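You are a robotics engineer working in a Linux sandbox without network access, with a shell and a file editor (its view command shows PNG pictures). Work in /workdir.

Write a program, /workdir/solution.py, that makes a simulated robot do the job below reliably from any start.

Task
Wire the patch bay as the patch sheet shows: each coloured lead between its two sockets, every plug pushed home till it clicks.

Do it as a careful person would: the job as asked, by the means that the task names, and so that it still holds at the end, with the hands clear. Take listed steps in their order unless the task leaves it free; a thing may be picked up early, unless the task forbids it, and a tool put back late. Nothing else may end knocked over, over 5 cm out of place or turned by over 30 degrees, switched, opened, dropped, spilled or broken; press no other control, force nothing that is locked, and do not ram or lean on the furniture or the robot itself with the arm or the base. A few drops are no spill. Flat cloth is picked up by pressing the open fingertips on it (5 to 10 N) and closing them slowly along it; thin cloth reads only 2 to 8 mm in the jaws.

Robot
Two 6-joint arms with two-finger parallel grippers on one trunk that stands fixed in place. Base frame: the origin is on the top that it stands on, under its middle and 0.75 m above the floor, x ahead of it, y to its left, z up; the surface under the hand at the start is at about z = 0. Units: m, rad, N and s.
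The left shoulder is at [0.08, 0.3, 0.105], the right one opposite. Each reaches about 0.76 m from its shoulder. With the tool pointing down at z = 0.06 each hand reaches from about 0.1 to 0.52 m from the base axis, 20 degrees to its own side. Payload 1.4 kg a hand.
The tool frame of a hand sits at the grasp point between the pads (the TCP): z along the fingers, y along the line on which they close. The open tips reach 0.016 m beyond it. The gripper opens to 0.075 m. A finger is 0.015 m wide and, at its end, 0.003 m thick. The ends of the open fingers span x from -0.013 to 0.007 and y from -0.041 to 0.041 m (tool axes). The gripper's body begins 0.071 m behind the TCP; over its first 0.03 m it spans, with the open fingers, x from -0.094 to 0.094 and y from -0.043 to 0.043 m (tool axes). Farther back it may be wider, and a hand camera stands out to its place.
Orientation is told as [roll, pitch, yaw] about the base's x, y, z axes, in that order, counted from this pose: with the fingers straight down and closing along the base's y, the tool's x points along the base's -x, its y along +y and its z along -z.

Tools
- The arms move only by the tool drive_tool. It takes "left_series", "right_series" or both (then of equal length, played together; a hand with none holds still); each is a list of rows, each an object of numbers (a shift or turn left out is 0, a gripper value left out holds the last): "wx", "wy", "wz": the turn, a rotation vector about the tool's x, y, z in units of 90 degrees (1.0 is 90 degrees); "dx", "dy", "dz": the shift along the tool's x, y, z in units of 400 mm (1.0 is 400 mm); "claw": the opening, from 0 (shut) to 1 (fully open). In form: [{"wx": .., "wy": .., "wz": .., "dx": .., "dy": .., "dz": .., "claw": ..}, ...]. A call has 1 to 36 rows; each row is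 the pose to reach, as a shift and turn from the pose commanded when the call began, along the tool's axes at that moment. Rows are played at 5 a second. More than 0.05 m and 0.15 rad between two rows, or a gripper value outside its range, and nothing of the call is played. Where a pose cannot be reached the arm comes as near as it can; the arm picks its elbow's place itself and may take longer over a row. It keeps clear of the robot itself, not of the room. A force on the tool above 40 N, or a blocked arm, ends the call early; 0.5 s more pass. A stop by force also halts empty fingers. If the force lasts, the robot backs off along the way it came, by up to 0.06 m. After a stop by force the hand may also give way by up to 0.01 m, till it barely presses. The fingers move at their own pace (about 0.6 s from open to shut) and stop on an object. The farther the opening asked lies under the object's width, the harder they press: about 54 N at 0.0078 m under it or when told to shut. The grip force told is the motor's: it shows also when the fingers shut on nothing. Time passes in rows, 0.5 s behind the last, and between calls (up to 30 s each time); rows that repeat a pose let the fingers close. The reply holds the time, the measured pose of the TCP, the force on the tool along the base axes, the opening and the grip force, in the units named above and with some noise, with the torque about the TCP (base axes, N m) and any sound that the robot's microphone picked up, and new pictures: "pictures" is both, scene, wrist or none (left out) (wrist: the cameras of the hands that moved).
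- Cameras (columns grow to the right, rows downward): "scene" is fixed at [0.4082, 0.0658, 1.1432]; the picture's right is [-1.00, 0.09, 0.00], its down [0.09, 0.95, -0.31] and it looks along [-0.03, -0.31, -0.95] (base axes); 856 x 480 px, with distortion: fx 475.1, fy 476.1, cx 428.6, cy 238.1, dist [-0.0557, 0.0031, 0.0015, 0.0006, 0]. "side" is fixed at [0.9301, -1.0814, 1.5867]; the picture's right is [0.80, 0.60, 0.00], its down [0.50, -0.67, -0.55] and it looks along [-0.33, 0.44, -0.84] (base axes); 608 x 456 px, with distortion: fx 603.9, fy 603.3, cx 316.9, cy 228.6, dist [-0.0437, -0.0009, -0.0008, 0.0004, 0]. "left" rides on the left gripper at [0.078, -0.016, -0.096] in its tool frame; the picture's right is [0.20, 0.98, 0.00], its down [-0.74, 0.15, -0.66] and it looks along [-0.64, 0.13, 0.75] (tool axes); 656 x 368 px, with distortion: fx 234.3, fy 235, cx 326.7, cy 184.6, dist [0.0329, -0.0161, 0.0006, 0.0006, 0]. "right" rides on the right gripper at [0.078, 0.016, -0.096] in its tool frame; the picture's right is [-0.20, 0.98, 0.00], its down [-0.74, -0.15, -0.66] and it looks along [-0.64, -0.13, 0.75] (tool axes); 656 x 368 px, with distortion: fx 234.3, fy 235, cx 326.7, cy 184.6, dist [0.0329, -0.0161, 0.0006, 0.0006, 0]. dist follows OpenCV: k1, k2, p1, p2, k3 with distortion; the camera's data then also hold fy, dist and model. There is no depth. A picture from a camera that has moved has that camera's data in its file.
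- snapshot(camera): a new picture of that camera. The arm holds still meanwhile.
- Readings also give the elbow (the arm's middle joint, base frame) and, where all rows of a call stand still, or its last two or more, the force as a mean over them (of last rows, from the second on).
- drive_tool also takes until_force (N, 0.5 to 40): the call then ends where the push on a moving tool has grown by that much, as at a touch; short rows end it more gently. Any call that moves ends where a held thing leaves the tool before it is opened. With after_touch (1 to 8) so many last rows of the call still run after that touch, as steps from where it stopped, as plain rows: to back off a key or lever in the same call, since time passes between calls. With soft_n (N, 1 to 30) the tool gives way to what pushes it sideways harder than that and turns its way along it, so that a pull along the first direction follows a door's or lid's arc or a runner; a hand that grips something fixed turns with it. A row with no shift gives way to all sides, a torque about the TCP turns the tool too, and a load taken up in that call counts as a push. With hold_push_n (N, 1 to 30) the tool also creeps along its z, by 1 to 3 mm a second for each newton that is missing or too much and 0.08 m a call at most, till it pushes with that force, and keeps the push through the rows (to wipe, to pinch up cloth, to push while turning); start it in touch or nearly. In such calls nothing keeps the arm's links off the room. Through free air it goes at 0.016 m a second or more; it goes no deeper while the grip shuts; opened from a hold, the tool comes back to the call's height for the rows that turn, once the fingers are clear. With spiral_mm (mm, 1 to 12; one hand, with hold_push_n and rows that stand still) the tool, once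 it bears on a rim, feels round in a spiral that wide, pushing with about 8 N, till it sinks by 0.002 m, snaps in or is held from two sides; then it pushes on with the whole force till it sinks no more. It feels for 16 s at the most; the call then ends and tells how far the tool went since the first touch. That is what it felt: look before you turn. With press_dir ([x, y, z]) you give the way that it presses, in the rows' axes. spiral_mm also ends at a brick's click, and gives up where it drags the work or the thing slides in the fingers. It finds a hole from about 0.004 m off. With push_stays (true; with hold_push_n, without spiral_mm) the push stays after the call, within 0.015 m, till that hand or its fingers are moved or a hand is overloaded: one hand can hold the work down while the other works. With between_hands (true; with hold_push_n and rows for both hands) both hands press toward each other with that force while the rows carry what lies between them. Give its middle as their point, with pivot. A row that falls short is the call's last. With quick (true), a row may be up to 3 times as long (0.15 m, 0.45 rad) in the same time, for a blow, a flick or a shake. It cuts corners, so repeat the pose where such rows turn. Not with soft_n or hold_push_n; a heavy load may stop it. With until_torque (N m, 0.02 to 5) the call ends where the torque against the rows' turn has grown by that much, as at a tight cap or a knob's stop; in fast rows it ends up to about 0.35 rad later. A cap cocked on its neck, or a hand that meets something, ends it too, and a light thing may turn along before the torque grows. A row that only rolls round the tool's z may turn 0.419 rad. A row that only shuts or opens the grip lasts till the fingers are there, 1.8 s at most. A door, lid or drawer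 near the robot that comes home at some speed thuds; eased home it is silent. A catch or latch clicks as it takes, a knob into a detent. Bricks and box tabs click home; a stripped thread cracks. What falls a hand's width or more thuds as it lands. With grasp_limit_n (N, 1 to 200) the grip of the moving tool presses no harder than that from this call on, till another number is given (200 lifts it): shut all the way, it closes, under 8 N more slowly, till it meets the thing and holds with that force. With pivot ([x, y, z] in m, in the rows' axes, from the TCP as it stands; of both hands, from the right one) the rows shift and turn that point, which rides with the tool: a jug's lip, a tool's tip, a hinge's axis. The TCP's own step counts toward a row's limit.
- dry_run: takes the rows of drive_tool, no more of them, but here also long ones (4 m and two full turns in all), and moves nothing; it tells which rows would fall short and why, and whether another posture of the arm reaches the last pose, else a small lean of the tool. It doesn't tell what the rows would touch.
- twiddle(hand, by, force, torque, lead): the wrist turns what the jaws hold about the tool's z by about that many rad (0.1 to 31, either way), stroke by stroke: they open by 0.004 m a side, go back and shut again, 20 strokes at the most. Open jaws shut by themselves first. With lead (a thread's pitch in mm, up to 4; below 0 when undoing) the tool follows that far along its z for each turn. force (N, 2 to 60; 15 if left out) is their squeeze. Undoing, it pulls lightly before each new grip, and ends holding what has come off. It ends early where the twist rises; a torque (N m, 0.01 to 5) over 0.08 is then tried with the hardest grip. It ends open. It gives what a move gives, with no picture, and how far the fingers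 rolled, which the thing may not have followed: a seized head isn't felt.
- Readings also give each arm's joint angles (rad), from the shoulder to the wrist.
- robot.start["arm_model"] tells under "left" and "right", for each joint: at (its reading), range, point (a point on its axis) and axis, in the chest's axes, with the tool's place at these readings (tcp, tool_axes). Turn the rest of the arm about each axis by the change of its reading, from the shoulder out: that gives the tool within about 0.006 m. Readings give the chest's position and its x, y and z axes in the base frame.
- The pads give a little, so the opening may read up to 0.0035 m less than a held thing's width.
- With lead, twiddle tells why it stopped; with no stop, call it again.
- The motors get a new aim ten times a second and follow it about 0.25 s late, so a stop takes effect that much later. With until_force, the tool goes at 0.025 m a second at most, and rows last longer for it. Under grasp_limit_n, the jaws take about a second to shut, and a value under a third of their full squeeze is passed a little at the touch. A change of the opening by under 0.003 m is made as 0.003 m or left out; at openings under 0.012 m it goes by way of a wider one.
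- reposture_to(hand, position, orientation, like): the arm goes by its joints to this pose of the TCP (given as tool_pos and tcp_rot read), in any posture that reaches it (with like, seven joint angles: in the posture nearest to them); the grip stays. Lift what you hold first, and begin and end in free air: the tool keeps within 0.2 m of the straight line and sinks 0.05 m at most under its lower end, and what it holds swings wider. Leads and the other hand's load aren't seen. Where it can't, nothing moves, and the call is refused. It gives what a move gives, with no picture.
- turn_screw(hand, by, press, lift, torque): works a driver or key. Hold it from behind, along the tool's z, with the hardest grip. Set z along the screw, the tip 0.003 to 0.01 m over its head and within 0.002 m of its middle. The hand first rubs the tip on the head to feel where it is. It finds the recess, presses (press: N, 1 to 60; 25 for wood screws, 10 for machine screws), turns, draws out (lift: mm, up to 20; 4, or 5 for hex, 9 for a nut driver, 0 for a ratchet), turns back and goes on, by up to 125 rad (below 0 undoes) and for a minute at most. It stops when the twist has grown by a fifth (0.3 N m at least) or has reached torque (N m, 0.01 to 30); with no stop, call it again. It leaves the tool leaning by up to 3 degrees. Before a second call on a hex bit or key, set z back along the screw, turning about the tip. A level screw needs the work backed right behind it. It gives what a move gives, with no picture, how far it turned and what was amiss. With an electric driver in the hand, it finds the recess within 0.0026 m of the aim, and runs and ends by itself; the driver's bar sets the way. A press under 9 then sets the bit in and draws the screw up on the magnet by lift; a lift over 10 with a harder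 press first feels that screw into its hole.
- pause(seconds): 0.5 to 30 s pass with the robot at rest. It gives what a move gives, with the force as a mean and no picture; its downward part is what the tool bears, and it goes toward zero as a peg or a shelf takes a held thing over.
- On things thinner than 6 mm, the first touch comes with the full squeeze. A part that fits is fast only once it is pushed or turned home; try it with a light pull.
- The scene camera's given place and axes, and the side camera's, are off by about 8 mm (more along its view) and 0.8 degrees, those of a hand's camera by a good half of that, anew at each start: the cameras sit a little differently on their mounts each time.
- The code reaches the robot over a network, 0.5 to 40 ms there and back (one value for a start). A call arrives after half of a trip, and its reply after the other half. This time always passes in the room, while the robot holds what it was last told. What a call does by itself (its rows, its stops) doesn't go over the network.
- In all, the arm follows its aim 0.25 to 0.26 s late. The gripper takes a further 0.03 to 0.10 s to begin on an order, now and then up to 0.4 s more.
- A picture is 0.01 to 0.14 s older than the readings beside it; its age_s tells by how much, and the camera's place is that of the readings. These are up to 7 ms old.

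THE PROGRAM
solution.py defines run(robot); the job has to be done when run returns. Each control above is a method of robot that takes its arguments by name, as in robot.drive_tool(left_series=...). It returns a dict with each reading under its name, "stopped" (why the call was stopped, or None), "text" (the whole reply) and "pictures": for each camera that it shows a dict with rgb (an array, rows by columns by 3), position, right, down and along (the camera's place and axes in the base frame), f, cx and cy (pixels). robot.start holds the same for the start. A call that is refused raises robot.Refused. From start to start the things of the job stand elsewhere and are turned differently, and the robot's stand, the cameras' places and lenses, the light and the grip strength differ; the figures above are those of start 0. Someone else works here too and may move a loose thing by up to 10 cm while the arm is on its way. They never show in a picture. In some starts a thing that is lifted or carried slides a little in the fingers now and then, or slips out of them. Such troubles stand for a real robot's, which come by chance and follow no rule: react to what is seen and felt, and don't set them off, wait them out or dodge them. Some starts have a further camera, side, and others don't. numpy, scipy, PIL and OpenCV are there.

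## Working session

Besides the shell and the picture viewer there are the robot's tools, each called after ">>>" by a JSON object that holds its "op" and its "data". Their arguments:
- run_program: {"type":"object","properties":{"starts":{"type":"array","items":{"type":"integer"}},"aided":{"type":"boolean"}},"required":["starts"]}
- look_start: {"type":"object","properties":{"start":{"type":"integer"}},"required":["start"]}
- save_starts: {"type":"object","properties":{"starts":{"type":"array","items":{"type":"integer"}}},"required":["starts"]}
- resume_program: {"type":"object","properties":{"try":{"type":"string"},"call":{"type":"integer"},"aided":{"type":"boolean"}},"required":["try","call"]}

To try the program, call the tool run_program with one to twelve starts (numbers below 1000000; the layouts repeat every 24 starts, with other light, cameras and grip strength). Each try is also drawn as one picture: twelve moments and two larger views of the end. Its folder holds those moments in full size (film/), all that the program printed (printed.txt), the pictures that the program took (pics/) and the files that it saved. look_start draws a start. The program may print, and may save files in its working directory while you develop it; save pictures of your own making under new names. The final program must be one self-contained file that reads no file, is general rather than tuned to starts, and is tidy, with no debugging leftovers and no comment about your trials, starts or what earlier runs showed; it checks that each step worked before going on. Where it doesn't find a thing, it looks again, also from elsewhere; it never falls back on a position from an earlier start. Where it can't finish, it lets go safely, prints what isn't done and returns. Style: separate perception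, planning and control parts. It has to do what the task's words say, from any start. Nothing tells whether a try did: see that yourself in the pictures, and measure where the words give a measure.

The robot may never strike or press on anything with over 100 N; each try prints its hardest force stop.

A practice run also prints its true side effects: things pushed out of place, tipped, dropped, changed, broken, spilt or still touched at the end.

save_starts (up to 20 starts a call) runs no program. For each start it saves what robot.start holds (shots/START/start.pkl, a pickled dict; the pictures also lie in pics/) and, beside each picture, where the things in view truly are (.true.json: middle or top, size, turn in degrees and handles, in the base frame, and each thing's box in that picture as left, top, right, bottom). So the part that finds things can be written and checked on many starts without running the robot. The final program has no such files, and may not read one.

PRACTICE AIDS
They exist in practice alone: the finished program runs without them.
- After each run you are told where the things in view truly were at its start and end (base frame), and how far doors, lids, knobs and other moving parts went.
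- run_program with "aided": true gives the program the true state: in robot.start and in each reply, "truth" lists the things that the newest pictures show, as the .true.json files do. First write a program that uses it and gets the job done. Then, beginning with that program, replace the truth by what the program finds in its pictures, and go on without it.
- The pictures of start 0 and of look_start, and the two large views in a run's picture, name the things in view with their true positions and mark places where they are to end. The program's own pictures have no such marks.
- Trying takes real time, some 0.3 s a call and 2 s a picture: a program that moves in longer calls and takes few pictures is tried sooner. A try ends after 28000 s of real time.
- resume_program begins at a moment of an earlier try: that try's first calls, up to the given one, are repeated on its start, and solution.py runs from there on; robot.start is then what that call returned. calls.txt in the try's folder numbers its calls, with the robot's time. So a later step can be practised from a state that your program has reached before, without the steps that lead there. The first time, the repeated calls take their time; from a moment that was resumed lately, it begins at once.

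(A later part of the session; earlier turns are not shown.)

```bash
cd /workdir; cat src/60_table* src/65_wiring* src/70_hand*
```

```text
# =============================================================================
# Planning: moves over the table
# =============================================================================

GRIP_PLACE = -0.015
CABLE_PLACES = (-0.06, -0.085)
STEEP = -34.0

Grasp = namedtuple("Grasp", "plug place heading tilt")


def on_table(place, heading, tilt):
    """Tool pose(s) with the pads over the place and the fingertips just on the table."""
    pose = tool_at(PAD, place, heading, tilt)
    lowest = pose.to_world([[-0.011, 0, 0.016], [0.005, 0, 0.016]])[..., 2].min(axis=-1)
    return pose.shifted(-lowest[..., None] * UP)


def wrapped(degrees):
    return (degrees + 180) % 360 - 180


def finger_marks(places, along):
    """Points of the table that the fingers sweep when they close at the places on things that lie along so."""
    ahead_by, aside = grid_of([-0.008, 0.002, 0.012, 0.022], [-0.018, -0.013, -0.008, 0.008, 0.013, 0.018]).T[..., None]
    return places[..., None, :] + ahead_by * along[..., None, :] + aside * np.cross(UP, along)[..., None, :]


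def lead_marks(places, along, side):
    """Points of the table under a lead in its shape of rest, given where one plug is taken and its partner's side."""
    legs = grid_of(np.arange(-0.045, 0.11, 0.012), [0.0, PLUG_SPACING])
    bend = [(0.108 + 0.024 * np.sin(angle), 0.024 * (1 - np.cos(angle))) for angle in np.linspace(0, np.pi, 7)]
    ahead_by, aside = np.vstack([legs, bend]).T[..., None]
    return places[..., None, :] + ahead_by * along[..., None, :] + side * aside * np.cross(UP, along)[..., None, :]


class TablePlanner:
    """Finds reachable, clear poses to look at a lead, take a plug, drag it, and stand it up.

    A plug can be set into a socket only if it was taken steeply, from beyond its cable end. The wrist
    allows that near the shoulder alone, so a lead that lies farther out is first dragged to a stage there.
    """

    def __init__(self, arm, room):
        self.arm, self.room = arm, room
        spots = grid_of(room.bay.p[0] + np.arange(-0.13, 0.061, 0.019), room.bay.p[1] + np.arange(-0.38, 0.381, 0.019),
                        [0.0], np.arange(-70, 71, 10.0))
        spots = spots[room.gaps(spots[:, :3]) > 0.035]
        spots = spots[self.feasible(on_table(spots[:, :3], spots[:, 3], STEEP), 0.012, 0.075)]
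        self.stages = spots[room.gaps(spots[:, :3] - 0.055 * ahead(spots[:, 3])) > 0.012]

    def feasible(self, poses, gap, margin=0.05):
        good = self.room.clearance(poses) > gap
        if good.any():
            good[good] = self.arm.reaches(poses[good], margin)
        return good

    def first_feasible(self, paths, gap, margin=0.05):
        """The number of the first of the paths whose poses are all feasible, or None."""
        for start in range(0, len(paths.p), 60):
            good = self.feasible(paths[start:start + 60], gap, margin).all(axis=-1)
            if good.any():
                return start + int(good.argmax())
        return None

    def viewpoint(self, target, heading):
        """A pose from which the hand's camera sees the target clear of the fingers."""
        tries = grid_of(np.arange(-90, 91, 15.0), np.arange(-20, 31, 10.0), [0.015, 0.035], [-0.08, 0.0, 0.08], [0.11, 0.15, 0.2])
        costs = abs(tries[:, 0] - heading) / 40 + abs(tries[:, 1]) / 15 + abs(tries[:, 2:]) @ [30, 15, 25]
        tries = tries[np.argsort(costs)]
        R = attitude(tries[:, 0], tries[:, 1])
        poses = Pose(target - (R @ tries[:, 2:, None])[..., 0], R)
        best = self.first_feasible(poses[:, None], 0.02)
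        return None if best is None else poses[best]

    def steepest(self, place, heading, least):
        """The pose with the pads at the place that is tilted back as far as the wrist allows."""
        poses = tool_at(PAD, place, heading, np.arange(least, 45.0))
        return poses[int(self.arm.reaches(poses, 0.05).argmax())]

    def grasp(self, plugs, handicaps, clutter, about=None):
        """How to take hold of a lead: by a barrel if there is room for the fingers, else by the cable. None if it can't be.

        Where the hand is over the plug already, about is its heading, and it has to stay near that.
        """
        holds, burdens = [], []
        for plug, handicap in zip(plugs, handicaps):
            for place in (GRIP_PLACE,) + CABLE_PLACES:
                marks = finger_marks(plug.at(place), -plug.axis)
                gaps = [clutter.gaps(marks)] + [other.gaps(marks, -0.07) - 0.004 for other in plugs if other is not plug]
                holds.append((plug, place))
                burdens.append(handicap + 100 * (place != GRIP_PLACE) - 100 * place + 300 * np.mean(np.min(gaps, axis=0) < 0.003) ** 0.2)
        tries = grid_of(np.arange(len(holds)), [0, -9, 9, 180], np.append([STEEP, STEEP + 1.5], np.arange(STEEP + 3, 35, 4)))
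        which, skew, tilts = tries[:, 0].astype(int), tries[:, 1], tries[:, 2]
        headings = wrapped(np.array([heading_of(-plug.axis) for plug, _ in holds])[which] + skew)
        costs = np.array(burdens)[which] + abs(skew) + tilts + 20 * (tilts > STEEP + 3)
        order = np.argsort(costs, kind="stable")
        if about is not None:
            order = order[abs(wrapped(headings[order] - about)) < 50]
        poses = on_table(np.array([plug.at(place) for plug, place in holds])[which[order]], headings[order], tilts[order])
        best = self.first_feasible(poses[:, None], *((0.005, 0.05) if about is None else (0.002, 0.04)))
        return None if best is None else Grasp(*holds[which[order[best]]], headings[order[best]], tilts[order[best]])

    def drag(self, pose, plug, side, clutter, least):
        """Poses that drag the lead in the jaws to a stage, or that at least turn it toward one."""
        start, place = pose.to_world(PAD) * [1, 1, 0], plug.at(GRIP_PLACE) * [1, 1, 0]
        heading, tilt = stance_of(pose)
        spots, along = self.stages[:, :3], ahead(self.stages[:, 3])
        swing = wrapped(self.stages[:, 3] - heading_of(-plug.axis))
        parts = np.linspace(0, 1, 7)[1:]
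        marks, beside = lead_marks(spots, along, side), side * PLUG_SPACING * np.cross(UP, along)
        trails = place + parts[:, None] * (spots - place)[:, None]
        trails = np.concatenate([trails, trails + beside[:, None]], axis=1)
        costs = norm(spots - place) + 0.0012 * abs(swing)
        costs += 0.2 * (costs < least) + 3 * np.maximum(0.025 - self.room.gaps(spots + beside), 0)
        costs += 15 * np.maximum(0.014 - clutter.gaps(finger_marks(spots, along)).min(axis=1), 0)
        costs += 0.25 * np.sqrt(np.mean(clutter.gaps(marks) < 0.01, axis=1)) + 0.2 * np.mean(self.room.gaps(marks) < 0, axis=1)
        costs += 0.2 * np.mean(clutter.gaps(trails) < 0.015, axis=1)
        order = np.argsort(costs)[:400]
        ends = spots[order] + (start - place) @ unit(-plug.axis * [1, 1, 0]) * along[order]
        for share in (1.0, 0.6, 0.3, 0.0):
            places = start + parts[:, None] * (ends - start)[:, None]
            paths = on_table(places, heading + share * swing[order, None] * parts, tilt)
            paths = paths[(self.room.gaps(places) > 0.008).all(axis=1)]
            best = self.first_feasible(paths, 0.002, 0.0)
            if best is not None:
                return list(paths[best])
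        return None

    def raising(self, pose, held):
        """Poses that stand the held plug upright close over the table, so that the lead keeps its shape."""
        heading, tilt = stance_of(pose)
        start = pose.to_world(held.tip)
        tries = grid_of(np.arange(-0.02, 0.2, 0.02), np.arange(-0.2, 0.21, 0.02), np.arange(-60, 61, 10.0))
        ends = start * [1, 1, 0] + np.column_stack([tries[:, :2], np.full(len(tries), 0.022)])
        partner = ends * [1, 1, 0] + 0.055 * ahead(tries[:, 2] + 90)
        costs = norm(tries[:, :2] - [0.04, 0]) + 0.001 * abs(tries[:, 2] - heading)
        costs += 3 * np.maximum(0.04 - self.room.gaps(partner), 0) + 3 * np.maximum(ends[:, 0] - self.room.bay.p[0] - 0.08, 0)
        order = np.argsort(costs)
        parts = np.array([0.3, 0.5, 0.75, 1.0])
        paths = tool_at(held.tip, start + 0.008 * UP + parts[:, None] * (ends[order] - start)[:, None],
                        heading + parts * (tries[order, 2:] - heading), tilt + parts * (upright_tilt(held) - tilt))
        best = self.first_feasible(paths, 0.008, 0.03)
        return None if best is None else list(paths[best])


def upright_tilt(held):
    """The tool's tilt at which the plug in its jaws points straight down."""
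    return np.degrees(np.arctan2(held.axis[0], held.axis[2]))


# =============================================================================
# Planning: the order of the work, and moves over the bay
# =============================================================================

ROW = 6


def parking_of(wiring):
    """For each colour, in the order of the work, the near socket from which its lead crosses no other."""
    return {colour: number for number, colour in enumerate(sorted(wiring, key=lambda colour: max(wiring[colour])))}


def next_step(wiring, filled, home):
    """What to do next, as (verb, colour, sockets), or None when all is done.

    A lead can't be lowered across another one. So all leads are first set in side by side, each with one
    plug in its far socket, and then the near plugs, which the hand gets at freely, change places.
    """
    for number, colour in filled.items():
        if number in wiring[colour] and number not in home:
            return "press", colour, (number,)
    for colour, park in parking_of(wiring).items():
        if list(filled.values()).count(colour) < 2:
            return "bring", colour, (park, max(wiring[colour]))
    astray = [number for number in sorted(filled, reverse=True) if number not in wiring[filled[number]]]
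    spare = [number for number in range(ROW) if number not in filled]
    for number in astray:
        if min(wiring[filled[number]]) in spare:
            return "shift", filled[number], (number, min(wiring[filled[number]]))
    return ("shift", filled[astray[0]], (astray[0], spare[0])) if astray else None


def best_heading(room, place, taken, wish=-44.0):
    """The heading from which the hand holds an upright plug at a place clear of the room and the taken sockets."""
    headings = np.arange(-62.0, -9.0, 2.0)
    clear = room.clearance(tool_at(PAD, place * [1, 1, 0] + 0.1 * UP, headings, 53.0))
    others = room.holes[list(taken)] - place
    behind, aside = -ahead(headings) @ others.T, abs(ahead(headings + 90) @ others.T)
    half_width = np.interp(behind, [-0.012, 0.05, 0.06], [0.01, 0.027, 0.045])
    apart = np.hypot(np.maximum(aside - half_width, 0), np.maximum(-behind - 0.012, 0)) - BARREL_RADIUS
    merit = np.minimum(clear, 0.015) + np.minimum(apart.min(axis=1, initial=1.0), 0.016) - 0.00015 * abs(headings - wish)
    return headings[merit.argmax()]


def stance_near(arm, room, point, place, heading, tilt):
    """The reachable, clear pose that comes nearest to having that point of the tool at the place, so turned."""
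    tries = grid_of(np.arange(0, 37, 4.0), np.arange(-12, 37, 4.0), np.arange(-24, 25, 3.0))
    tries = tries[np.argsort(abs(tries) @ [1.0, 0.8, 0.7], kind="stable")]
    poses = tool_at(point, place + tries[:, :1] / 1000 * ahead(heading), heading + tries[:, 1], tilt + tries[:, 2])
    poses = poses[room.clearance(poses) > 0.002]
    for start in range(0, len(poses.p), 100):
        good = arm.reaches(poses[start:start + 100], 0.03)
        if good.any():
            return poses[start + int(good.argmax())]
    return tool_at(point, place, heading, tilt)


def way_between(room, start, goal, taken):
    """Places for a plug's tip from over one near socket to over another, round the taken ones between them."""
    holes = room.holes[[start, goal]]
    if not any(min(start, goal) < number < max(start, goal) for number in taken):
        return [holes[1] + 0.015 * UP]
    out = -0.032 * room.bay.R[:, 0] + 0.05 * UP
    middle = [holes[0] + share * (holes[1] - holes[0]) + out for share in (0.15, 0.5, 0.85)]
    return middle + [holes[1] + 0.03 * UP, holes[1] + 0.015 * UP]


# =============================================================================
# Control: one hand
# =============================================================================

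class Trouble(Exception):
    """A step did not work out."""


class Slipped(Trouble):
    """The plug is no longer in the fingers."""


def interpolate(start, goals, step, angle_step):
    """Poses that lead from the start through the goals in steps no longer than given."""
    poses = []
    for goal in goals:
        distance, angle = start.gap_to(goal)
        count = max(1, int(np.ceil(max(distance / step, angle / angle_step))))
        swing = rotvec_of(start.R.T @ goal.R)
        poses += [Pose(start.p + part * (goal.p - start.p), start.R @ turn(part * swing))
                  for part in np.arange(1, count + 1) / count]
        start = goal
    return poses


def calmed(path, rows=4):
    """The path averaged over one swing of a hanging plug, so that it leaves the plug still."""
    path = path[:1] * (rows - 2) + path + path[-1:] * (rows - 1)
    parts = [Pose.stack(path[i:i + rows]) for i in range(len(path) - rows + 1)]
    return [Pose(part.p.mean(axis=0), Rotation.from_matrix(part.R).mean().as_matrix()) for part in parts]


class Hand:
    """Drives one arm. Goals are true poses of the tool; the arm model turns them into commands."""

    MOST_ROWS = 36

    def __init__(self, robot, side):
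        self.robot, self.side = robot, side
        self.arm = Arm(robot.start, side)
        self.reply = robot.start
        self.command = self.reading
        self.heard = ""

    def read(self, name):
        return self.reply[f"{self.side}_{name}"]

    @property
    def angles(self):
        return np.array(self.read("joint angles"))[JOINTS]

    @property
    def reading(self):
        return Pose(self.read("tool_pos"), Rotation.from_euler("xyz", self.read("tcp_rot")).as_matrix() @ FINGERS_DOWN)

    @property
    def pose(self):
        """Where the tool truly is."""
        return self.arm.correction(self.angles) @ self.reading

    @property
    def aim(self):
        """Where the tool would truly come to rest in free air."""
        return self.arm.correction(self.angles) @ self.command

    @property
    def width(self):
        return self.read("width")

    def move(self, *goals, step=0.04, angle_step=0.13, rest=0, claw=None, calm=False, **options):
        """Go through the goals, then rest for some rows. Tells whether no stop came between."""
        path = interpolate(self.aim, goals, step, angle_step) if goals else []
        path = calmed([self.aim] + path) if calm else path
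        readings = list(self.arm.reading_for(Pose.stack(path))) if path else []
        readings = interpolate(self.command, readings, 0.048, 0.145) if path else [self.command]
        readings += readings[-1:] * rest
        pictures = options.pop("pictures", "none")
        while readings:
            part, readings = readings[:self.MOST_ROWS], readings[self.MOST_ROWS:]
            if not self.play(part, claw, pictures="none" if readings else pictures, **options):
                return False
        return True

    def play(self, readings, claw, **options):
        rows = []
        for reading in readings:
            own = self.command.inverse() @ reading
            values = np.concatenate([own.p / 0.4, rotvec_of(own.R) / (np.pi / 2)])
            rows.append(dict(zip(("dx", "dy", "dz", "wx", "wy", "wz"), values.tolist())))
            if claw is not None:
                rows[-1]["claw"] = float(claw)
        self.reply = self.robot.drive_tool(**{f"{self.side}_series": rows}, **options)
        self.heard += str(self.reply.get("heard") or "")
        short = re.search(r"row (\d+): .*?short by ([\d.]+) m and ([\d.]+) rad", self.reply["text"])
        whole = not self.reply["stopped"] and not short
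        if whole:
            self.command = readings[-1]
        elif not self.reply["stopped"]:
            before, row = ([self.command] + readings)[int(short[1]) - 1:int(short[1]) + 1]
            line = Pose.stack([before] + interpolate(before, [row], 0.0005, 0.002))
            distance, angle = line.gap_to(row)
            self.command = line[np.argmin(abs(distance - float(short[2])) + 0.1 * abs(angle - float(short[3])))]
        else:
            self.command = self.reading
        return whole

    def look(self, *goals, **options):
        """Go through the goals and take a picture at rest."""
        self.move(*goals, **{"rest": 1, **options}, pictures="wrist")
        if self.side not in self.reply["pictures"]:
            self.move(pictures="wrist")
        return self.view()

    def view(self):
        """The hand camera's picture of the last move, with the camera's true pose."""
        view = View(self.reply["pictures"][self.side])
        view.told, view.angles = view.pose, self.angles
        view.pose = self.arm.true_camera(view.angles, view.told)
        view.tool = view.reckoned = self.pose
        return view
```

```bash
cd /workdir; cat src/75_scout* src/80_picker*
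```

```text
# =============================================================================
# Control: getting about and looking round
# =============================================================================

TRAVEL_HEIGHT = 0.26


def overhead(hand, room, pose):
    """The place, heading and tilt of a pose high over the given one. The heading does not wrap within the wrist's range."""
    heading, _ = stance_of(pose)
    place = pose.to_world(PAD) * [1, 1, 0] + TRAVEL_HEIGHT * UP
    bearing = heading_of(place - room.shoulder)
    tries = grid_of(np.arange(0.0, 0.2, 0.02), np.arange(-40.0, 61.0, 5.0))
    tries = tries[np.argsort(500 * tries[:, 0] + abs(tries[:, 1] - 20 * np.cos(np.radians(heading - bearing))))]
    places = place + tries[:, :1] * ahead(bearing)
    poses = tool_at(PAD, places, heading, tries[:, 1])
    best = int((hand.arm.reaches(poses, 0.05) & (room.clearance(poses) > 0.02)).argmax())
    return np.append(places[best], [bearing + wrapped(heading - bearing), tries[best, 1]])


def travel(hand, room, goal, **options):
    """Go to the goal with an empty hand: straight if that is clear, else high above everything."""
    start = hand.aim
    line = Pose.stack([start] + interpolate(start, [goal], 0.02, 0.1))
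    gaps = room.clearance(line, 0.04, ARCH_TOP - BAY_HEIGHT)
    way = []
    if gaps.min() < np.clip(min(gaps[0], gaps[-1]) - 0.002, 0.0, 0.015) or start.gap_to(goal)[1] > 1.2:
        stations = np.linspace(overhead(hand, room, start), overhead(hand, room, goal), 5)
        stations[1:-1, 0] = np.maximum(stations[1:-1, 0], room.bay.p[0] - 0.02)
        way = list(tool_at(PAD, stations[:, :3], stations[:, 3], stations[:, 4]))
    return hand.move(*way, goal, **options)


class Scout:
    """Finds the bay, the sheet and the leads, and calibrates the arm on the way."""

    # Places of the tool (from the bay's middle, on the table), headings, tilts and rolls.
    BAY_LOOKS = ((0.02, 0.0, 0.14, 0, 5, 0), (0.02, -0.07, 0.11, 40, 5, 0), (-0.01, -0.05, 0.09, 0, 20, 15),
                 (-0.01, 0.05, 0.09, 0, 20, -15), (0.02, 0.07, 0.11, -40, 5, 0), (0.03, 0.0, 0.11, 60, 10, 0),
                 (0.03, 0.0, 0.11, -60, 10, 0), (0.0, 0.0, 0.11, 0, 10, 0))
    # Places of the tool from the foot of the sheet, headings and tilts.
    SHEET_LOOKS = ((0.16, 0.1, 0.18, -100, 30), (0.16, 0.2, 0.18, -80, 20), (0.2, 0.0, 0.2, -105, 25), (0.2, -0.1, 0.2, -115, 20))
    # Places on the table, from the bay's middle, where a lead is looked for when the scene camera doesn't show it.
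    TABLE_LOOKS = ((-0.08, 0.2), (-0.08, 0.36), (0.05, 0.42), (0.05, 0.22), (0.04, -0.22), (0.07, -0.36), (-0.06, -0.22), (-0.1, 0.0))

    def __init__(self, robot, hand):
        self.robot, self.hand = robot, hand
        self.scene_fix = Pose(np.zeros(3))
        self.overviews = []

    def scene(self):
        view = View(self.robot.snapshot(camera="scene")["pictures"]["scene"])
        view.pose = self.scene_fix @ view.pose
        return view

    def find_bay(self):
        """The bay's pose in the scene camera's picture, with the hand moved aside if it hides it."""
        hand, shoulder = self.hand, self.hand.arm.points[0]
        guess = Pose([0.3, shoulder[1], BAY_HEIGHT])
        for aside in (None, 0.3, -0.25):
            if aside is not None:
                hand.move(Pose([0.33, shoulder[1] + aside, 0.2], attitude(0, 15)))
            self.overviews.append(self.scene())
            bay, score = find_plate(self.overviews[-1], guess, 0.25, range(-30, 31, 3))
            if score > 0.45:
                return bay
        raise Trouble("the patch bay was not found")

    def calibrate(self, seen):
        """Look at the sockets from several sides. Gives the bay's true pose."""
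        hand, calibration = self.hand, Calibration(self.hand.arm, seen)
        for x, y, z, heading, tilt, roll in self.BAY_LOOKS:
            if len(calibration.sightings) == 5:
                break
            view = hand.look(Pose(calibration.bay.p * [1, 1, 0] + [x, y, z], attitude(heading, tilt, roll)), claw=1)
            sighting = survey_sockets(view, calibration.bay)
            if sighting:
                calibration.add(view, *sighting)
                calibration.fit()
        if len(calibration.sightings) < 3:
            raise Trouble("the sockets could not be made out")
        self.scene_fix = calibration.bay @ seen.inverse()
        for view in self.overviews:
            view.pose = self.scene_fix @ view.pose
        return calibration.bay

    def read_sheet(self, bay):
        """The pose of the sheet's stand, and the two sockets of each colour."""
        hand, place = self.hand, bay.p * [1, 1, 0]
        hand.move(Pose(place + [0.01, 0.3, 0.16], attitude(45, 20)))
        fits, stand = np.zeros((len(SOCKETS), len(HUES) + 1)), None
        for look in (None,) + self.SHEET_LOOKS:
            guess = stand or Pose(place + [-0.13, -0.25, 0.0])
            if look:
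                pose = guess @ Pose(look[:3], attitude(*look[3:]))
                view = hand.look(*[Pose(place + [0.03, 0.0, 0.2], attitude(-30, 20))] * (look == self.SHEET_LOOKS[0]), pose, claw=0)
                blank_out_hand(view, 0.004)
            else:
                view = self.scene()
                self.overviews.append(view)
            seen = survey_card(view, guess, (0.02, 0.025), 0) if stand else survey_card(view, guess, (0.22, 0.45), 40)
            if seen:
                stand, fits = stand or seen, fits + dot_colours(view, seen)
                if wiring_of(fits):
                    return stand, wiring_of(fits)
        raise Trouble("the patch sheet could not be read")

    def find_lead(self, room, planner, colour):
        """The plugs of a lead that lies on the table, from close by, and a map of the other leads."""
        views = self.overviews + [self.scene()]
        clutter, hints = Clutter(colour, room.bay.p + [0.0, 0.06, 0.0]), []
        for view in views:
            room.blank_out(view)
        for view in views[::-1]:
            plugs = [plug for plug in lying_plugs(view, colour, room.bay.p[:2] + [0, 0.06], (0.19, 0.55))[:2] if plug.score > 0.72]
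            places = [plug.at(GRIP_PLACE) for plug in plugs]
            if view is views[-1]:
                clutter.update(view, plugs, 3.0)
            if len(plugs) == 2 and norm(places[0] - places[1]) < 0.12 and plugs[1].score > 0.8:
                hints.insert(0, np.mean(places, axis=0))
                break
            hints += places
        looked, best = [], []
        for target in hints + [room.bay.p * [1, 1, 0] + [x, y, 0] for x, y in self.TABLE_LOOKS]:
            for _ in range(3):
                if not best and any(norm(target - place) < 0.04 for place in looked):
                    break
                looked.append(target)
                plugs = self.look_for_plugs(room, planner, colour, target, clutter)
                best = max(best, plugs, key=lambda found: sum(plug.score for plug in found))
                if not plugs:
                    break
                target = np.mean([plug.at(GRIP_PLACE) for plug in plugs], axis=0)
                if norm(target - looked[-1]) < (0.06 if len(plugs) == 2 else 0.015):
                    break
            if best and best[0].score > 0.82:
                return best, clutter
            best = []
        raise Trouble(f"the {colour} lead was not found on the table")

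    def look_for_plugs(self, room, planner, colour, target, clutter):
        pose = planner.viewpoint(target, heading_of(target - room.shoulder) / 3)
        if pose is None:
            return []
        travel(self.hand, room, pose, claw=1)
        view = self.hand.look(rest=0)
        room.blank_out(view)
        plugs = lying_plugs(view, colour, target[:2], (0.14, 0.18))
        plugs = [plug for plug in plugs[:2] if plug.score > max(0.7, 0.75 * plugs[0].score)]
        blank_out_hand(view, self.hand.width)
        clutter.update(view, plugs, 0.3)
        return plugs


# =============================================================================
# Control: taking a lead off the table
# =============================================================================

NARROW, AJAR, WIDE = 0.33, 0.38, 0.42
CARRY_HEIGHT = 0.335


def holds_barrel(hand):
    return 0.011 < hand.width < 0.0148


def side_of(plug, other):
    """1 if the other plug lies to the left, seen from this one's tip along its cable; else -1."""
    return 1 if (other.at(GRIP_PLACE) - plug.middle) @ np.cross(plug.axis, UP) > 0 else -1


class Picker:
    """Takes one plug of a lead and lifts it upright, with the other one hanging beside it."""

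    def __init__(self, hand, room, scout):
        self.hand, self.room, self.scout = hand, room, scout
        self.planner = TablePlanner(hand.arm, room)

    def take(self, colour):
        """Lift the plug that has its partner on the left. Gives that plug in the tool's frame."""
        hand, plugs, misses, pulls = self.hand, None, 0, 0
        for _ in range(12):
            if not plugs:
                plugs, clutter = self.scout.find_lead(self.room, self.planner, colour)
                plugs = plugs[::side_of(*plugs)] if len(plugs) == 2 else plugs
            grasp = self.planner.grasp(plugs, [0, 150] if misses % 3 < 2 else [150, 0], clutter)
            if grasp is None:
                raise Trouble(f"the {colour} lead lies out of reach")
            side, plugs = 1 if grasp.plug is plugs[0] else -1, None
            held, grasp, side = self.pinch(colour, grasp, side, clutter)
            if held is None:
                misses += 1
                continue
            crossed = pulls < 2 and clutter.gaps(lead_marks(grasp.plug.at(GRIP_PLACE), -grasp.plug.axis, side))[6:].min() < 0.002
            steep = side == 1 and grasp.place == GRIP_PLACE and 48 < upright_tilt(held) < 60.5
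            raising = steep and not crossed and self.planner.raising(hand.pose, held)
            if raising:
                return self.lift(colour, held, raising)
            pulls += crossed
            dragged = self.drag(held, side, clutter, 0.02 if side == 1 and not crossed else 0.08)
            if dragged and side == 1 and grasp.place == GRIP_PLACE:
                plugs = [dragged]
            else:
                misses += dragged is None
                self.rise()
        raise Trouble(f"the {colour} lead could not be picked up")

    def pinch(self, colour, grasp, side, clutter):
        """Close the fingers on a lying lead, after a close look.

        Gives the plug in the tool's frame (None after a miss), the grasp as it was made, and the partner's side.
        """
        hand, planner = self.hand, self.planner
        for _ in range(3):
            before, place = grasp, grasp.plug.at(grasp.place)
            if norm(hand.aim.to_world(PAD) - place) > 0.05:
                travel(hand, self.room, planner.steepest(place + 0.06 * UP, grasp.heading, grasp.tilt), claw=AJAR)
            view = hand.look(planner.steepest(place + 0.022 * UP, grasp.heading, grasp.tilt), step=0.02, claw=AJAR)
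            plugs = self.close_look(view, colour, grasp.plug, clutter)
            grasp = plugs and planner.grasp(plugs, [0, 1000], clutter, grasp.heading)
            if not grasp or grasp.plug is not plugs[0]:
                self.rise()
                return None, before, side
            side = side_of(*plugs) if len(plugs) == 2 else side
            if norm(grasp.plug.at(grasp.place) - place) < 0.015 and abs(wrapped(grasp.heading - before.heading)) < 15:
                break
        goal = on_table(grasp.plug.at(grasp.place), grasp.heading, grasp.tilt).shifted((hand.aim.p - hand.pose.p) * [1, 1, 0])
        hand.move(goal.shifted(0.012 * UP), goal.shifted(-0.002 * UP), step=0.008, rest=1)
        hand.move(claw=0, rest=2)
        if not (holds_barrel(hand) if grasp.place == GRIP_PLACE else 0.002 < hand.width < 0.0075):
            hand.move(claw=AJAR, rest=1)
            self.rise()
            return None, grasp, side
        held = grasp.plug.moved(on_table(hand.pose.to_world(PAD), *stance_of(hand.pose)).inverse())
        return Plug(held.middle * [1, 0, 1], held.axis * [1, 0, 1]), grasp, side

    def close_look(self, view, colour, expected, clutter):
        """The plug that lies about as expected, then its partner if that shows close by."""
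        place = expected.at(GRIP_PLACE)
        plugs = [plug for plug in lying_plugs(view, colour, place[:2], (0.03, 0.03)) if plug.score > 0.6 and plug.axis @ expected.axis > 0.6]
        plugs.sort(key=lambda plug: 15 * norm(plug.at(GRIP_PLACE) - place) - plug.score)
        if not plugs or norm(plugs[0].at(GRIP_PLACE) - place) > 0.035:
            return []
        plugs = plugs[:1] + [plug for plug in plugs[1:2] if plug.score > 0.85]
        self.room.blank_out(view)
        blank_out_hand(view, self.hand.width)
        clutter.update(view, plugs, 0.25)
        return plugs

    def rise(self):
        heading, tilt = stance_of(self.hand.aim)
        place = self.hand.aim.to_world(PAD) * [1, 1, 0]
        self.hand.move(*(self.planner.steepest(place + height * UP, heading, tilt) for height in (0.03, 0.07)), step=0.025)

    def drag(self, held, side, clutter, least):
        """Drag the held lead toward a stage and let go. Gives where its plug lies then, or None."""
        hand = self.hand
        path = self.planner.drag(hand.pose, held.moved(hand.pose), side, clutter, least)
        if path:
            hand.move(*(pose.shifted(0.009 * UP) for pose in [hand.pose] + path), path[-1].shifted(0.002 * UP),
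                      step=0.015, angle_step=0.08)
        plug = held.moved(hand.pose) if path and hand.width > 0.002 else None
        hand.move(claw=AJAR, rest=1)
        return plug and Plug(plug.middle * [1, 1, 0] + BARREL_RADIUS * UP, plug.axis * [1, 1, 0])

    def lift(self, colour, held, raising):
        hand = self.hand
        view = hand.look(hand.pose.shifted(0.008 * UP), *raising, step=0.02, angle_step=0.1)
        if holds_barrel(hand):
            held = held_plug([view], colour, held, 0.004)
            hoist(hand, held)
        if not holds_barrel(hand):
            raise Slipped(f"the {colour} plug slipped from the fingers")
        return held


def hoist(hand, held):
    """Lift the held plug straight up, till its partner hangs clear above the other leads."""
    heading, _ = stance_of(hand.aim)
    place = hand.aim.to_world(held.tip) * [1, 1, 0] + CARRY_HEIGHT * UP
    hand.move(tool_at(held.tip, place, heading, upright_tilt(held)), step=0.035, calm=True)
```

```bash
cd /workdir; cat src/85_fitter* src/90_job*
```

```text
# =============================================================================
# Control: plugs and sockets
# =============================================================================

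# Where a lead's free plug is from the held one: hanging (ahead, left), and standing upright (left).
HANGING_APART, STANDING_APART = np.array([0.006, 0.043]), 0.057
PRESS_TILT = 15.0


class Fitter:
    """Sets held plugs into sockets, takes upright ones, and presses them home."""

    # Where to aim next after a miss: (ahead, left) of the hole as it is seen.
    PROBING = np.array([(0, 0), (2, 0), (-2, 0), (0, 1.8), (0, -1.8), (4, 0), (-4, 0), (2.5, 2.5), (-2.5, -2.5)]) / 1000

    def __init__(self, hand, room):
        self.hand, self.room = hand, room
        self.filled = {}
        self.home = set()

    def look(self, *goals, **options):
        """A picture whose pose is corrected by the empty sockets in it."""
        view = self.hand.look(*goals, **options)
        view.sockets, _ = fix_view(view, self.room.bay, self.empty())
        return view

    def empty(self):
        return [number for number in range(len(SOCKETS)) if number not in self.filled]

    def check_held(self, colour):
        if not holds_barrel(self.hand):
            raise Slipped(f"the {colour} plug slipped from the fingers")

    def upright(self, held, place, heading):
        return tool_at(held.tip, place, heading, upright_tilt(held))

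    def land(self, colour, held, number, heading):
        """Lower the lead till its free plug stands on the bay, and the held one is just over the socket.

        Gives the held plug as it sits now, and the free plug if that stands.
        """
        hand, hole = self.hand, self.room.holes[number]
        spot = hole + STANDING_APART * ahead(heading + 90)
        above = spot - HANGING_APART @ ahead(heading + np.array([0, 90]))
        hand.move(self.upright(held, above * [1, 1, 0] + CARRY_HEIGHT * UP, heading), step=0.03, calm=True)
        for attempt in range(3):
            self.check_held(colour)
            hand.move(self.upright(held, above + 0.035 * UP, heading), step=0.02, calm=True)
            view = self.look(self.upright(held, hole + 0.02 * UP, heading), self.upright(held, hole + 0.012 * UP, heading), step=0.012)
            self.check_held(colour)
            held, free = held_plug([view], colour, held, 0.004), self.find_standing(view, colour, spot, 0.035, hole)
            if free is None or free.lean < 13 + 3 * attempt or attempt == 2:
                return held, free
            above = above + 0.7 * (free.at(BOOT_END) - free.tip) * [1, 1, 0]
            tip = self.room.bay.to_own(free.tip + 0.7 * (free.at(BOOT_END) - free.tip) * [1, 1, 0])
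            above -= self.room.bay.R @ np.append(tip[:2] - np.clip(tip[:2], 0.012 - BAY_HALF, BAY_HALF - 0.012), 0)
            hand.move(self.upright(held, above + 0.09 * UP, heading), step=0.02, calm=True)

    def find_standing(self, view, colour, spot, reach, shun):
        """The plug that stands on the bay or in a socket within reach of the spot, other than that over shun."""
        plugs = standing_plugs([view], colour, spot, reach, self.room.holes[self.empty()])
        plugs = [plug for plug in plugs if plug.score > 0.8 and plug.lean < 40 and norm((plug.middle - shun)[:2]) > 0.018]
        return plugs[0] if plugs else None

    def seat(self, colour, held, number, heading):
        """Set the held plug into the socket, as far as its first catch, and let go. Gives it as it sits."""
        hand, hole = self.hand, self.room.holes[number]
        for ahead_by, left_by in self.PROBING:
            target = hole + ahead_by * ahead(heading) + left_by * ahead(heading + 90)
            held, height = self.align(colour, held, target, heading)
            top = hand.aim
            depth = self.push_in(held, height, heading)
            self.check_held(colour)
            if depth > 0.006:
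                self.filled[number] = colour
                hand.move(hand.pose, step=0.02)
                return seated_plug([self.look(claw=NARROW)], colour, hole)
            hand.move(top.shifted(0.005 * UP), step=0.01)
        raise Trouble(f"the {colour} plug would not go into its socket")

    def push_in(self, held, height, heading):
        """Lower the held plug with a growing push, rocking it where it binds. Gives how deep it went."""
        hand = self.hand
        top, start, sunk = hand.aim, hand.pose.to_world(held.tip)[2], 0.003
        mouth = held.at(TIP - 0.005)
        for force, rocks in ((1.5, 0), (2.0, 0), (4.0, 0), (6.0, 0), (6.0, 4), (7.0, 7)):
            goal = top.shifted(-(sunk + 0.005) * UP)
            leans = np.radians(rocks) * np.array([[1, 0], [-1, 0], [0, 0.5], [0, -0.5], [0, 0]] if rocks else [[0, 0]])
            goals = [Pose.placing(mouth, goal.to_world(mouth), turn(lean @ [ahead(heading + 90), ahead(heading)]) @ goal.R) for lean in leans]
            hand.move(*(hand.arm.braced(goal, held.tip, -force * UP) for goal in goals), step=0.007, angle_step=0.05, rest=1)
            sunk = start - hand.pose.to_world(held.tip)[2]
            depth = sunk - height - 0.0005 * force
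            if depth > 0.0155 or force > 1.5 and depth < 0.003:
                break
        return depth

    def align(self, colour, held, target, heading):
        """Bring the held plug's tip just over the target. Gives the plug, and how high its tip is."""
        hand, views = self.hand, []
        goal = self.upright(held, target + 0.008 * UP, heading)
        for attempt in range(7):
            views.append(self.look(goal, step=0.008))
            self.check_held(colour)
            held = held_plug(views[-3:], colour, held, 0.003 if attempt else 0.004)
            plug = held.moved(views[-1].tool)
            error = target + 0.004 * UP - plug.tip
            if norm(error[:2]) < 0.0008 + 0.0002 * attempt and abs(error[2]) < 0.005 and plug.lean < 2.5 + attempt:
                break
            righting = np.cross(plug.axis, -UP) * (plug.lean > 1.5)
            goal = Pose.placing(held.tip, hand.aim.to_world(held.tip) + error, turn(righting) @ hand.aim.R)
        return held, plug.tip[2] - target[2]

    def grasp_pose(self, plug, heading):
        """The pose that takes an upright plug by its barrel from behind."""
        lean = np.degrees(np.arctan2(-plug.axis @ ahead(heading), -plug.axis[2]))
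        aside = np.clip(np.arcsin(plug.axis @ ahead(heading + 90)), -0.17, 0.17)
        R = turn(aside * ahead(heading)) @ attitude(heading, np.clip(52 - lean, 38, 56))
        return Pose.placing(PAD - [0, 0, 0.005], plug.at(GRIP_PLACE), R)

    def take_upright(self, colour, plug, heading, find):
        """Take a plug that stands about as given; find(view) tells how it does. Gives it in the tool's frame, or None."""
        hand = self.hand
        for _ in range(3):
            view = self.look(self.behind(self.grasp_pose(plug, heading), 0.032), step=0.02, claw=WIDE)
            before, plug = plug, find(view)
            if plug is None:
                return None
            if norm(plug.at(-0.017) - before.at(-0.017)) < 0.012:
                break
        goal = self.grasp_pose(plug, heading).shifted(hand.pose.p - view.tool.p)
        hand.move(goal, step=0.012, rest=1)
        if norm(goal.p - hand.pose.p) > 0.004:
            hand.move(hand.aim.shifted(goal.p - hand.pose.p), step=0.01, rest=1)
        guess = plug.moved(hand.pose.shifted(view.tool.p - view.reckoned.p).inverse())
        hand.move(claw=0, rest=2)
        if holds_barrel(hand):
            return Plug(guess.middle * [1, 0, 1], guess.axis * [1, 0, 1])
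        hand.move(claw=WIDE, rest=1)
        self.back_off()
        return None

    def behind(self, pose, distance):
        """The pose drawn back and a little up, with the camera raised where it would come too near the robot."""
        heading, _ = stance_of(pose)
        place = pose.to_world(PAD) - distance * ahead(heading) + 0.008 * UP
        poses = Pose.placing(PAD, place, turn(np.radians(np.arange(0, 45, 3))[:, None] * ahead(heading + 90)) @ pose.R)
        gaps = np.minimum(self.room.clearance(poses), 0.004)
        return poses[int(gaps.argmax())]

    def back_off(self):
        self.hand.move(self.behind(self.hand.aim, 0.028), step=0.02)

    def withdraw(self, number):
        """Get clear of the plug in a socket, and rise behind it.

        The front corner of a finger may have passed through a loop of cable, so it is first lowered and drawn back.
        """
        hand = self.hand
        heading, tilt = stance_of(hand.aim)
        stations = ((np.interp(tilt, [15, 50], [-0.03, 0.004]), 0.178, min(tilt, 26)), (0.03, 0.178, 26), (0.03, 0.27, 33))
        hand.move(*(stance_near(hand.arm, self.room, CORNER, self.room.holes[number] * [1, 1, 0] - back * ahead(heading) + height * UP, heading, slant)
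                    for back, height, slant in stations), step=0.025)

    def draw_out(self, colour, held):
        """Lift the held plug till its tip is clear of the bay's top."""
        hand, start = self.hand, self.hand.pose
        goal = start.shifted((BAY_HEIGHT + 0.014 - start.to_world(held.tip)[2]) * UP)
        for force in (0.0, 6.0, 12.0):
            hand.move(hand.arm.braced(goal, held.tip, force * UP), step=0.012)
            self.check_held(colour)
            if hand.pose.to_world(held.tip)[2] > BAY_HEIGHT + 0.003:
                return
        raise Trouble(f"the {colour} plug would not come out")

    def press(self, colour, number, plug, heading):
        """Push the plug in a socket home, coming from above and going back there. Tells whether it clicked."""
        hand, hole = self.hand, self.room.holes[number]
        hand.move(tool_at(FINGERTIP, hole * [1, 1, 0] + 0.14 * UP, heading, PRESS_TILT), step=0.025, claw=AJAR)
        for _ in range(2):
            if number not in self.home and self.take_boot(colour, hole, plug, heading):
                self.bear_down(number)
        self.withdraw(number)
        return number in self.home

    def bear_down(self, number):
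        """Push on the shoulder of the plug whose boot is in the fingers, harder and harder till it clicks."""
        hand = self.hand
        top, hand.heard = hand.pose, ""
        for force in (6, 14, 19, 24):
            sunk = top.p[2] - hand.pose.p[2]
            hand.move(hand.arm.braced(top.shifted(-(sunk + 0.004) * UP), FINGERTIP, -force * UP), step=0.012, rest=1)
            if "snap" in hand.heard:
                self.home.add(number)
                break
        hand.move(hand.pose, step=0.02)
        hand.move(claw=NARROW, rest=1, grasp_limit_n=200)

    def take_boot(self, colour, hole, plug, heading):
        """Close the fingertips lightly on the boot of a plug in a socket, and stand it straight."""
        hand = self.hand
        view = self.look(tool_at(FINGERTIP, plug.at(BOOT), heading, PRESS_TILT), step=0.015, claw=NARROW)
        for _ in range(3):
            seen = seated_plug([view], colour, hole)
            plug = seen if seen.score > 0.6 else plug
            for _ in range(2):
                error = plug.at(BOOT) - view.tool.to_world(FINGERTIP)
                if norm(error) > 0.0016 and norm(hand.aim.p - hand.pose.p) < 0.018:
                    view = self.look(hand.aim.shifted(error))
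            hand.move(claw=0, rest=2, grasp_limit_n=6)
            if 0.0055 < hand.width < 0.0108:
                if plug.lean > 2.5:
                    hand.move(hand.aim.shifted((hole - plug.at(BOOT)) * [1, 1, 0]), rest=1)
                return True
            plug = Plug(plug.middle + (0.005 if hand.width > 0.008 else -0.005) * UP, plug.axis)
            view = self.look(claw=NARROW, grasp_limit_n=200)
        return False

    def leave(self):
        """Rise till the fingertips are above the loops."""
        heading, _ = stance_of(self.hand.aim)
        place = self.hand.aim.to_world(PAD) * [1, 1, 0] - 0.01 * ahead(heading) + 0.23 * UP
        self.hand.move(stance_near(self.hand.arm, self.room, PAD, place, heading, 30.0), step=0.03)


# =============================================================================
# The job
# =============================================================================

class Job:
    """Surveys the scene, plans the wiring and carries it out step by step."""

    def __init__(self, robot):
        self.robot = robot
        self.hand = Hand(robot, "right")
        self.scout = Scout(robot, self.hand)

    def survey(self):
        hand, scout = self.hand, self.scout
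        idle = Hand(self.robot, "left")
        idle.move(Pose(idle.pose.p + [-0.05, 0.11, 0.09], attitude(0, 10)))
        hand.move(Pose([max(hand.pose.p[0], 0.31), hand.pose.p[1], 0.14], attitude(0, 5)))
        bay = scout.calibrate(scout.find_bay())
        stand, self.wiring = scout.read_sheet(bay)
        self.room = Room(bay, stand, hand.arm.points[0])
        self.picker = Picker(hand, self.room, scout)
        self.fitter = Fitter(hand, self.room)

    def work(self):
        while step := next_step(self.wiring, self.fitter.filled, self.fitter.home):
            verb, colour, sockets = step
            {"bring": self.bring, "shift": self.shift, "press": self.press}[verb](colour, *sockets)

    def heading_at(self, place):
        return best_heading(self.room, place, [n for n in self.fitter.filled if norm((self.room.holes[n] - place)[:2]) > 0.01])

    def bring(self, colour, near, far):
        """Take a lead from the table and set both its plugs into sockets."""
        fitter, hole = self.fitter, self.room.holes[near]
        heading = self.heading_at(hole)
        held = self.picker.take(colour)
        for attempt in range(3):
            held, free = fitter.land(colour, held, near, heading)
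            if free is None:
                hoist(self.hand, held)
                continue
            anchor = fitter.seat(colour, held, near, heading)
            fitter.back_off()
            held = fitter.take_upright(colour, free, heading, lambda view: fitter.find_standing(view, colour, free.tip, 0.02, hole))
            if held is not None:
                fitter.draw_out(colour, held)
                return self.finish(colour, held, far, [self.room.holes[far] + 0.015 * UP])
            held = self.unplug(colour, near, anchor, heading)
            hoist(self.hand, held)
        raise Trouble(f"the {colour} lead would not stand on the bay")

    def unplug(self, colour, number, plug, heading):
        fitter, hole = self.fitter, self.room.holes[number]
        for _ in range(2):
            held = fitter.take_upright(colour, plug, heading, lambda view: seated_plug([view], colour, hole))
            if held is not None:
                fitter.draw_out(colour, held)
                del fitter.filled[number]
                return held
        raise Trouble(f"the {colour} plug could not be taken out of its socket")

    def finish(self, colour, held, number, way):
        """Carry the held plug along the way to a socket, and press it home if it is to stay there."""
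        fitter, heading = self.fitter, self.heading_at(way[-1])
        self.hand.move(*(fitter.upright(held, place, self.heading_at(place)) for place in way), step=0.015, angle_step=0.1)
        plug = fitter.seat(colour, held, number, heading)
        fitter.withdraw(number)
        if number in self.wiring[colour]:
            fitter.press(colour, number, plug, heading)
        fitter.leave()

    def come_behind(self, number):
        hole = self.room.holes[number]
        heading = self.heading_at(hole)
        place = hole * [1, 1, 0] - 0.036 * ahead(heading) + 0.22 * UP
        travel(self.hand, self.room, stance_near(self.hand.arm, self.room, PAD, place, heading, 40.0), claw=WIDE)
        return heading

    def shift(self, colour, start, goal):
        """Move a plug from one near socket to another."""
        held = self.unplug(colour, start, Plug.through(self.room.holes[start] - 0.017 * UP, TIP, -UP), self.come_behind(start))
        self.finish(colour, held, goal, way_between(self.room, start, goal, self.fitter.filled))

    def press(self, colour, number):
        """Push home a plug that sits in its socket."""
        fitter, hole = self.fitter, self.room.holes[number]
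        pressed = fitter.press(colour, number, Plug.through(hole - 0.017 * UP, TIP, -UP), self.come_behind(number))
        fitter.leave()
        if not pressed:
            raise Trouble(f"a {colour} plug would not go home")
```

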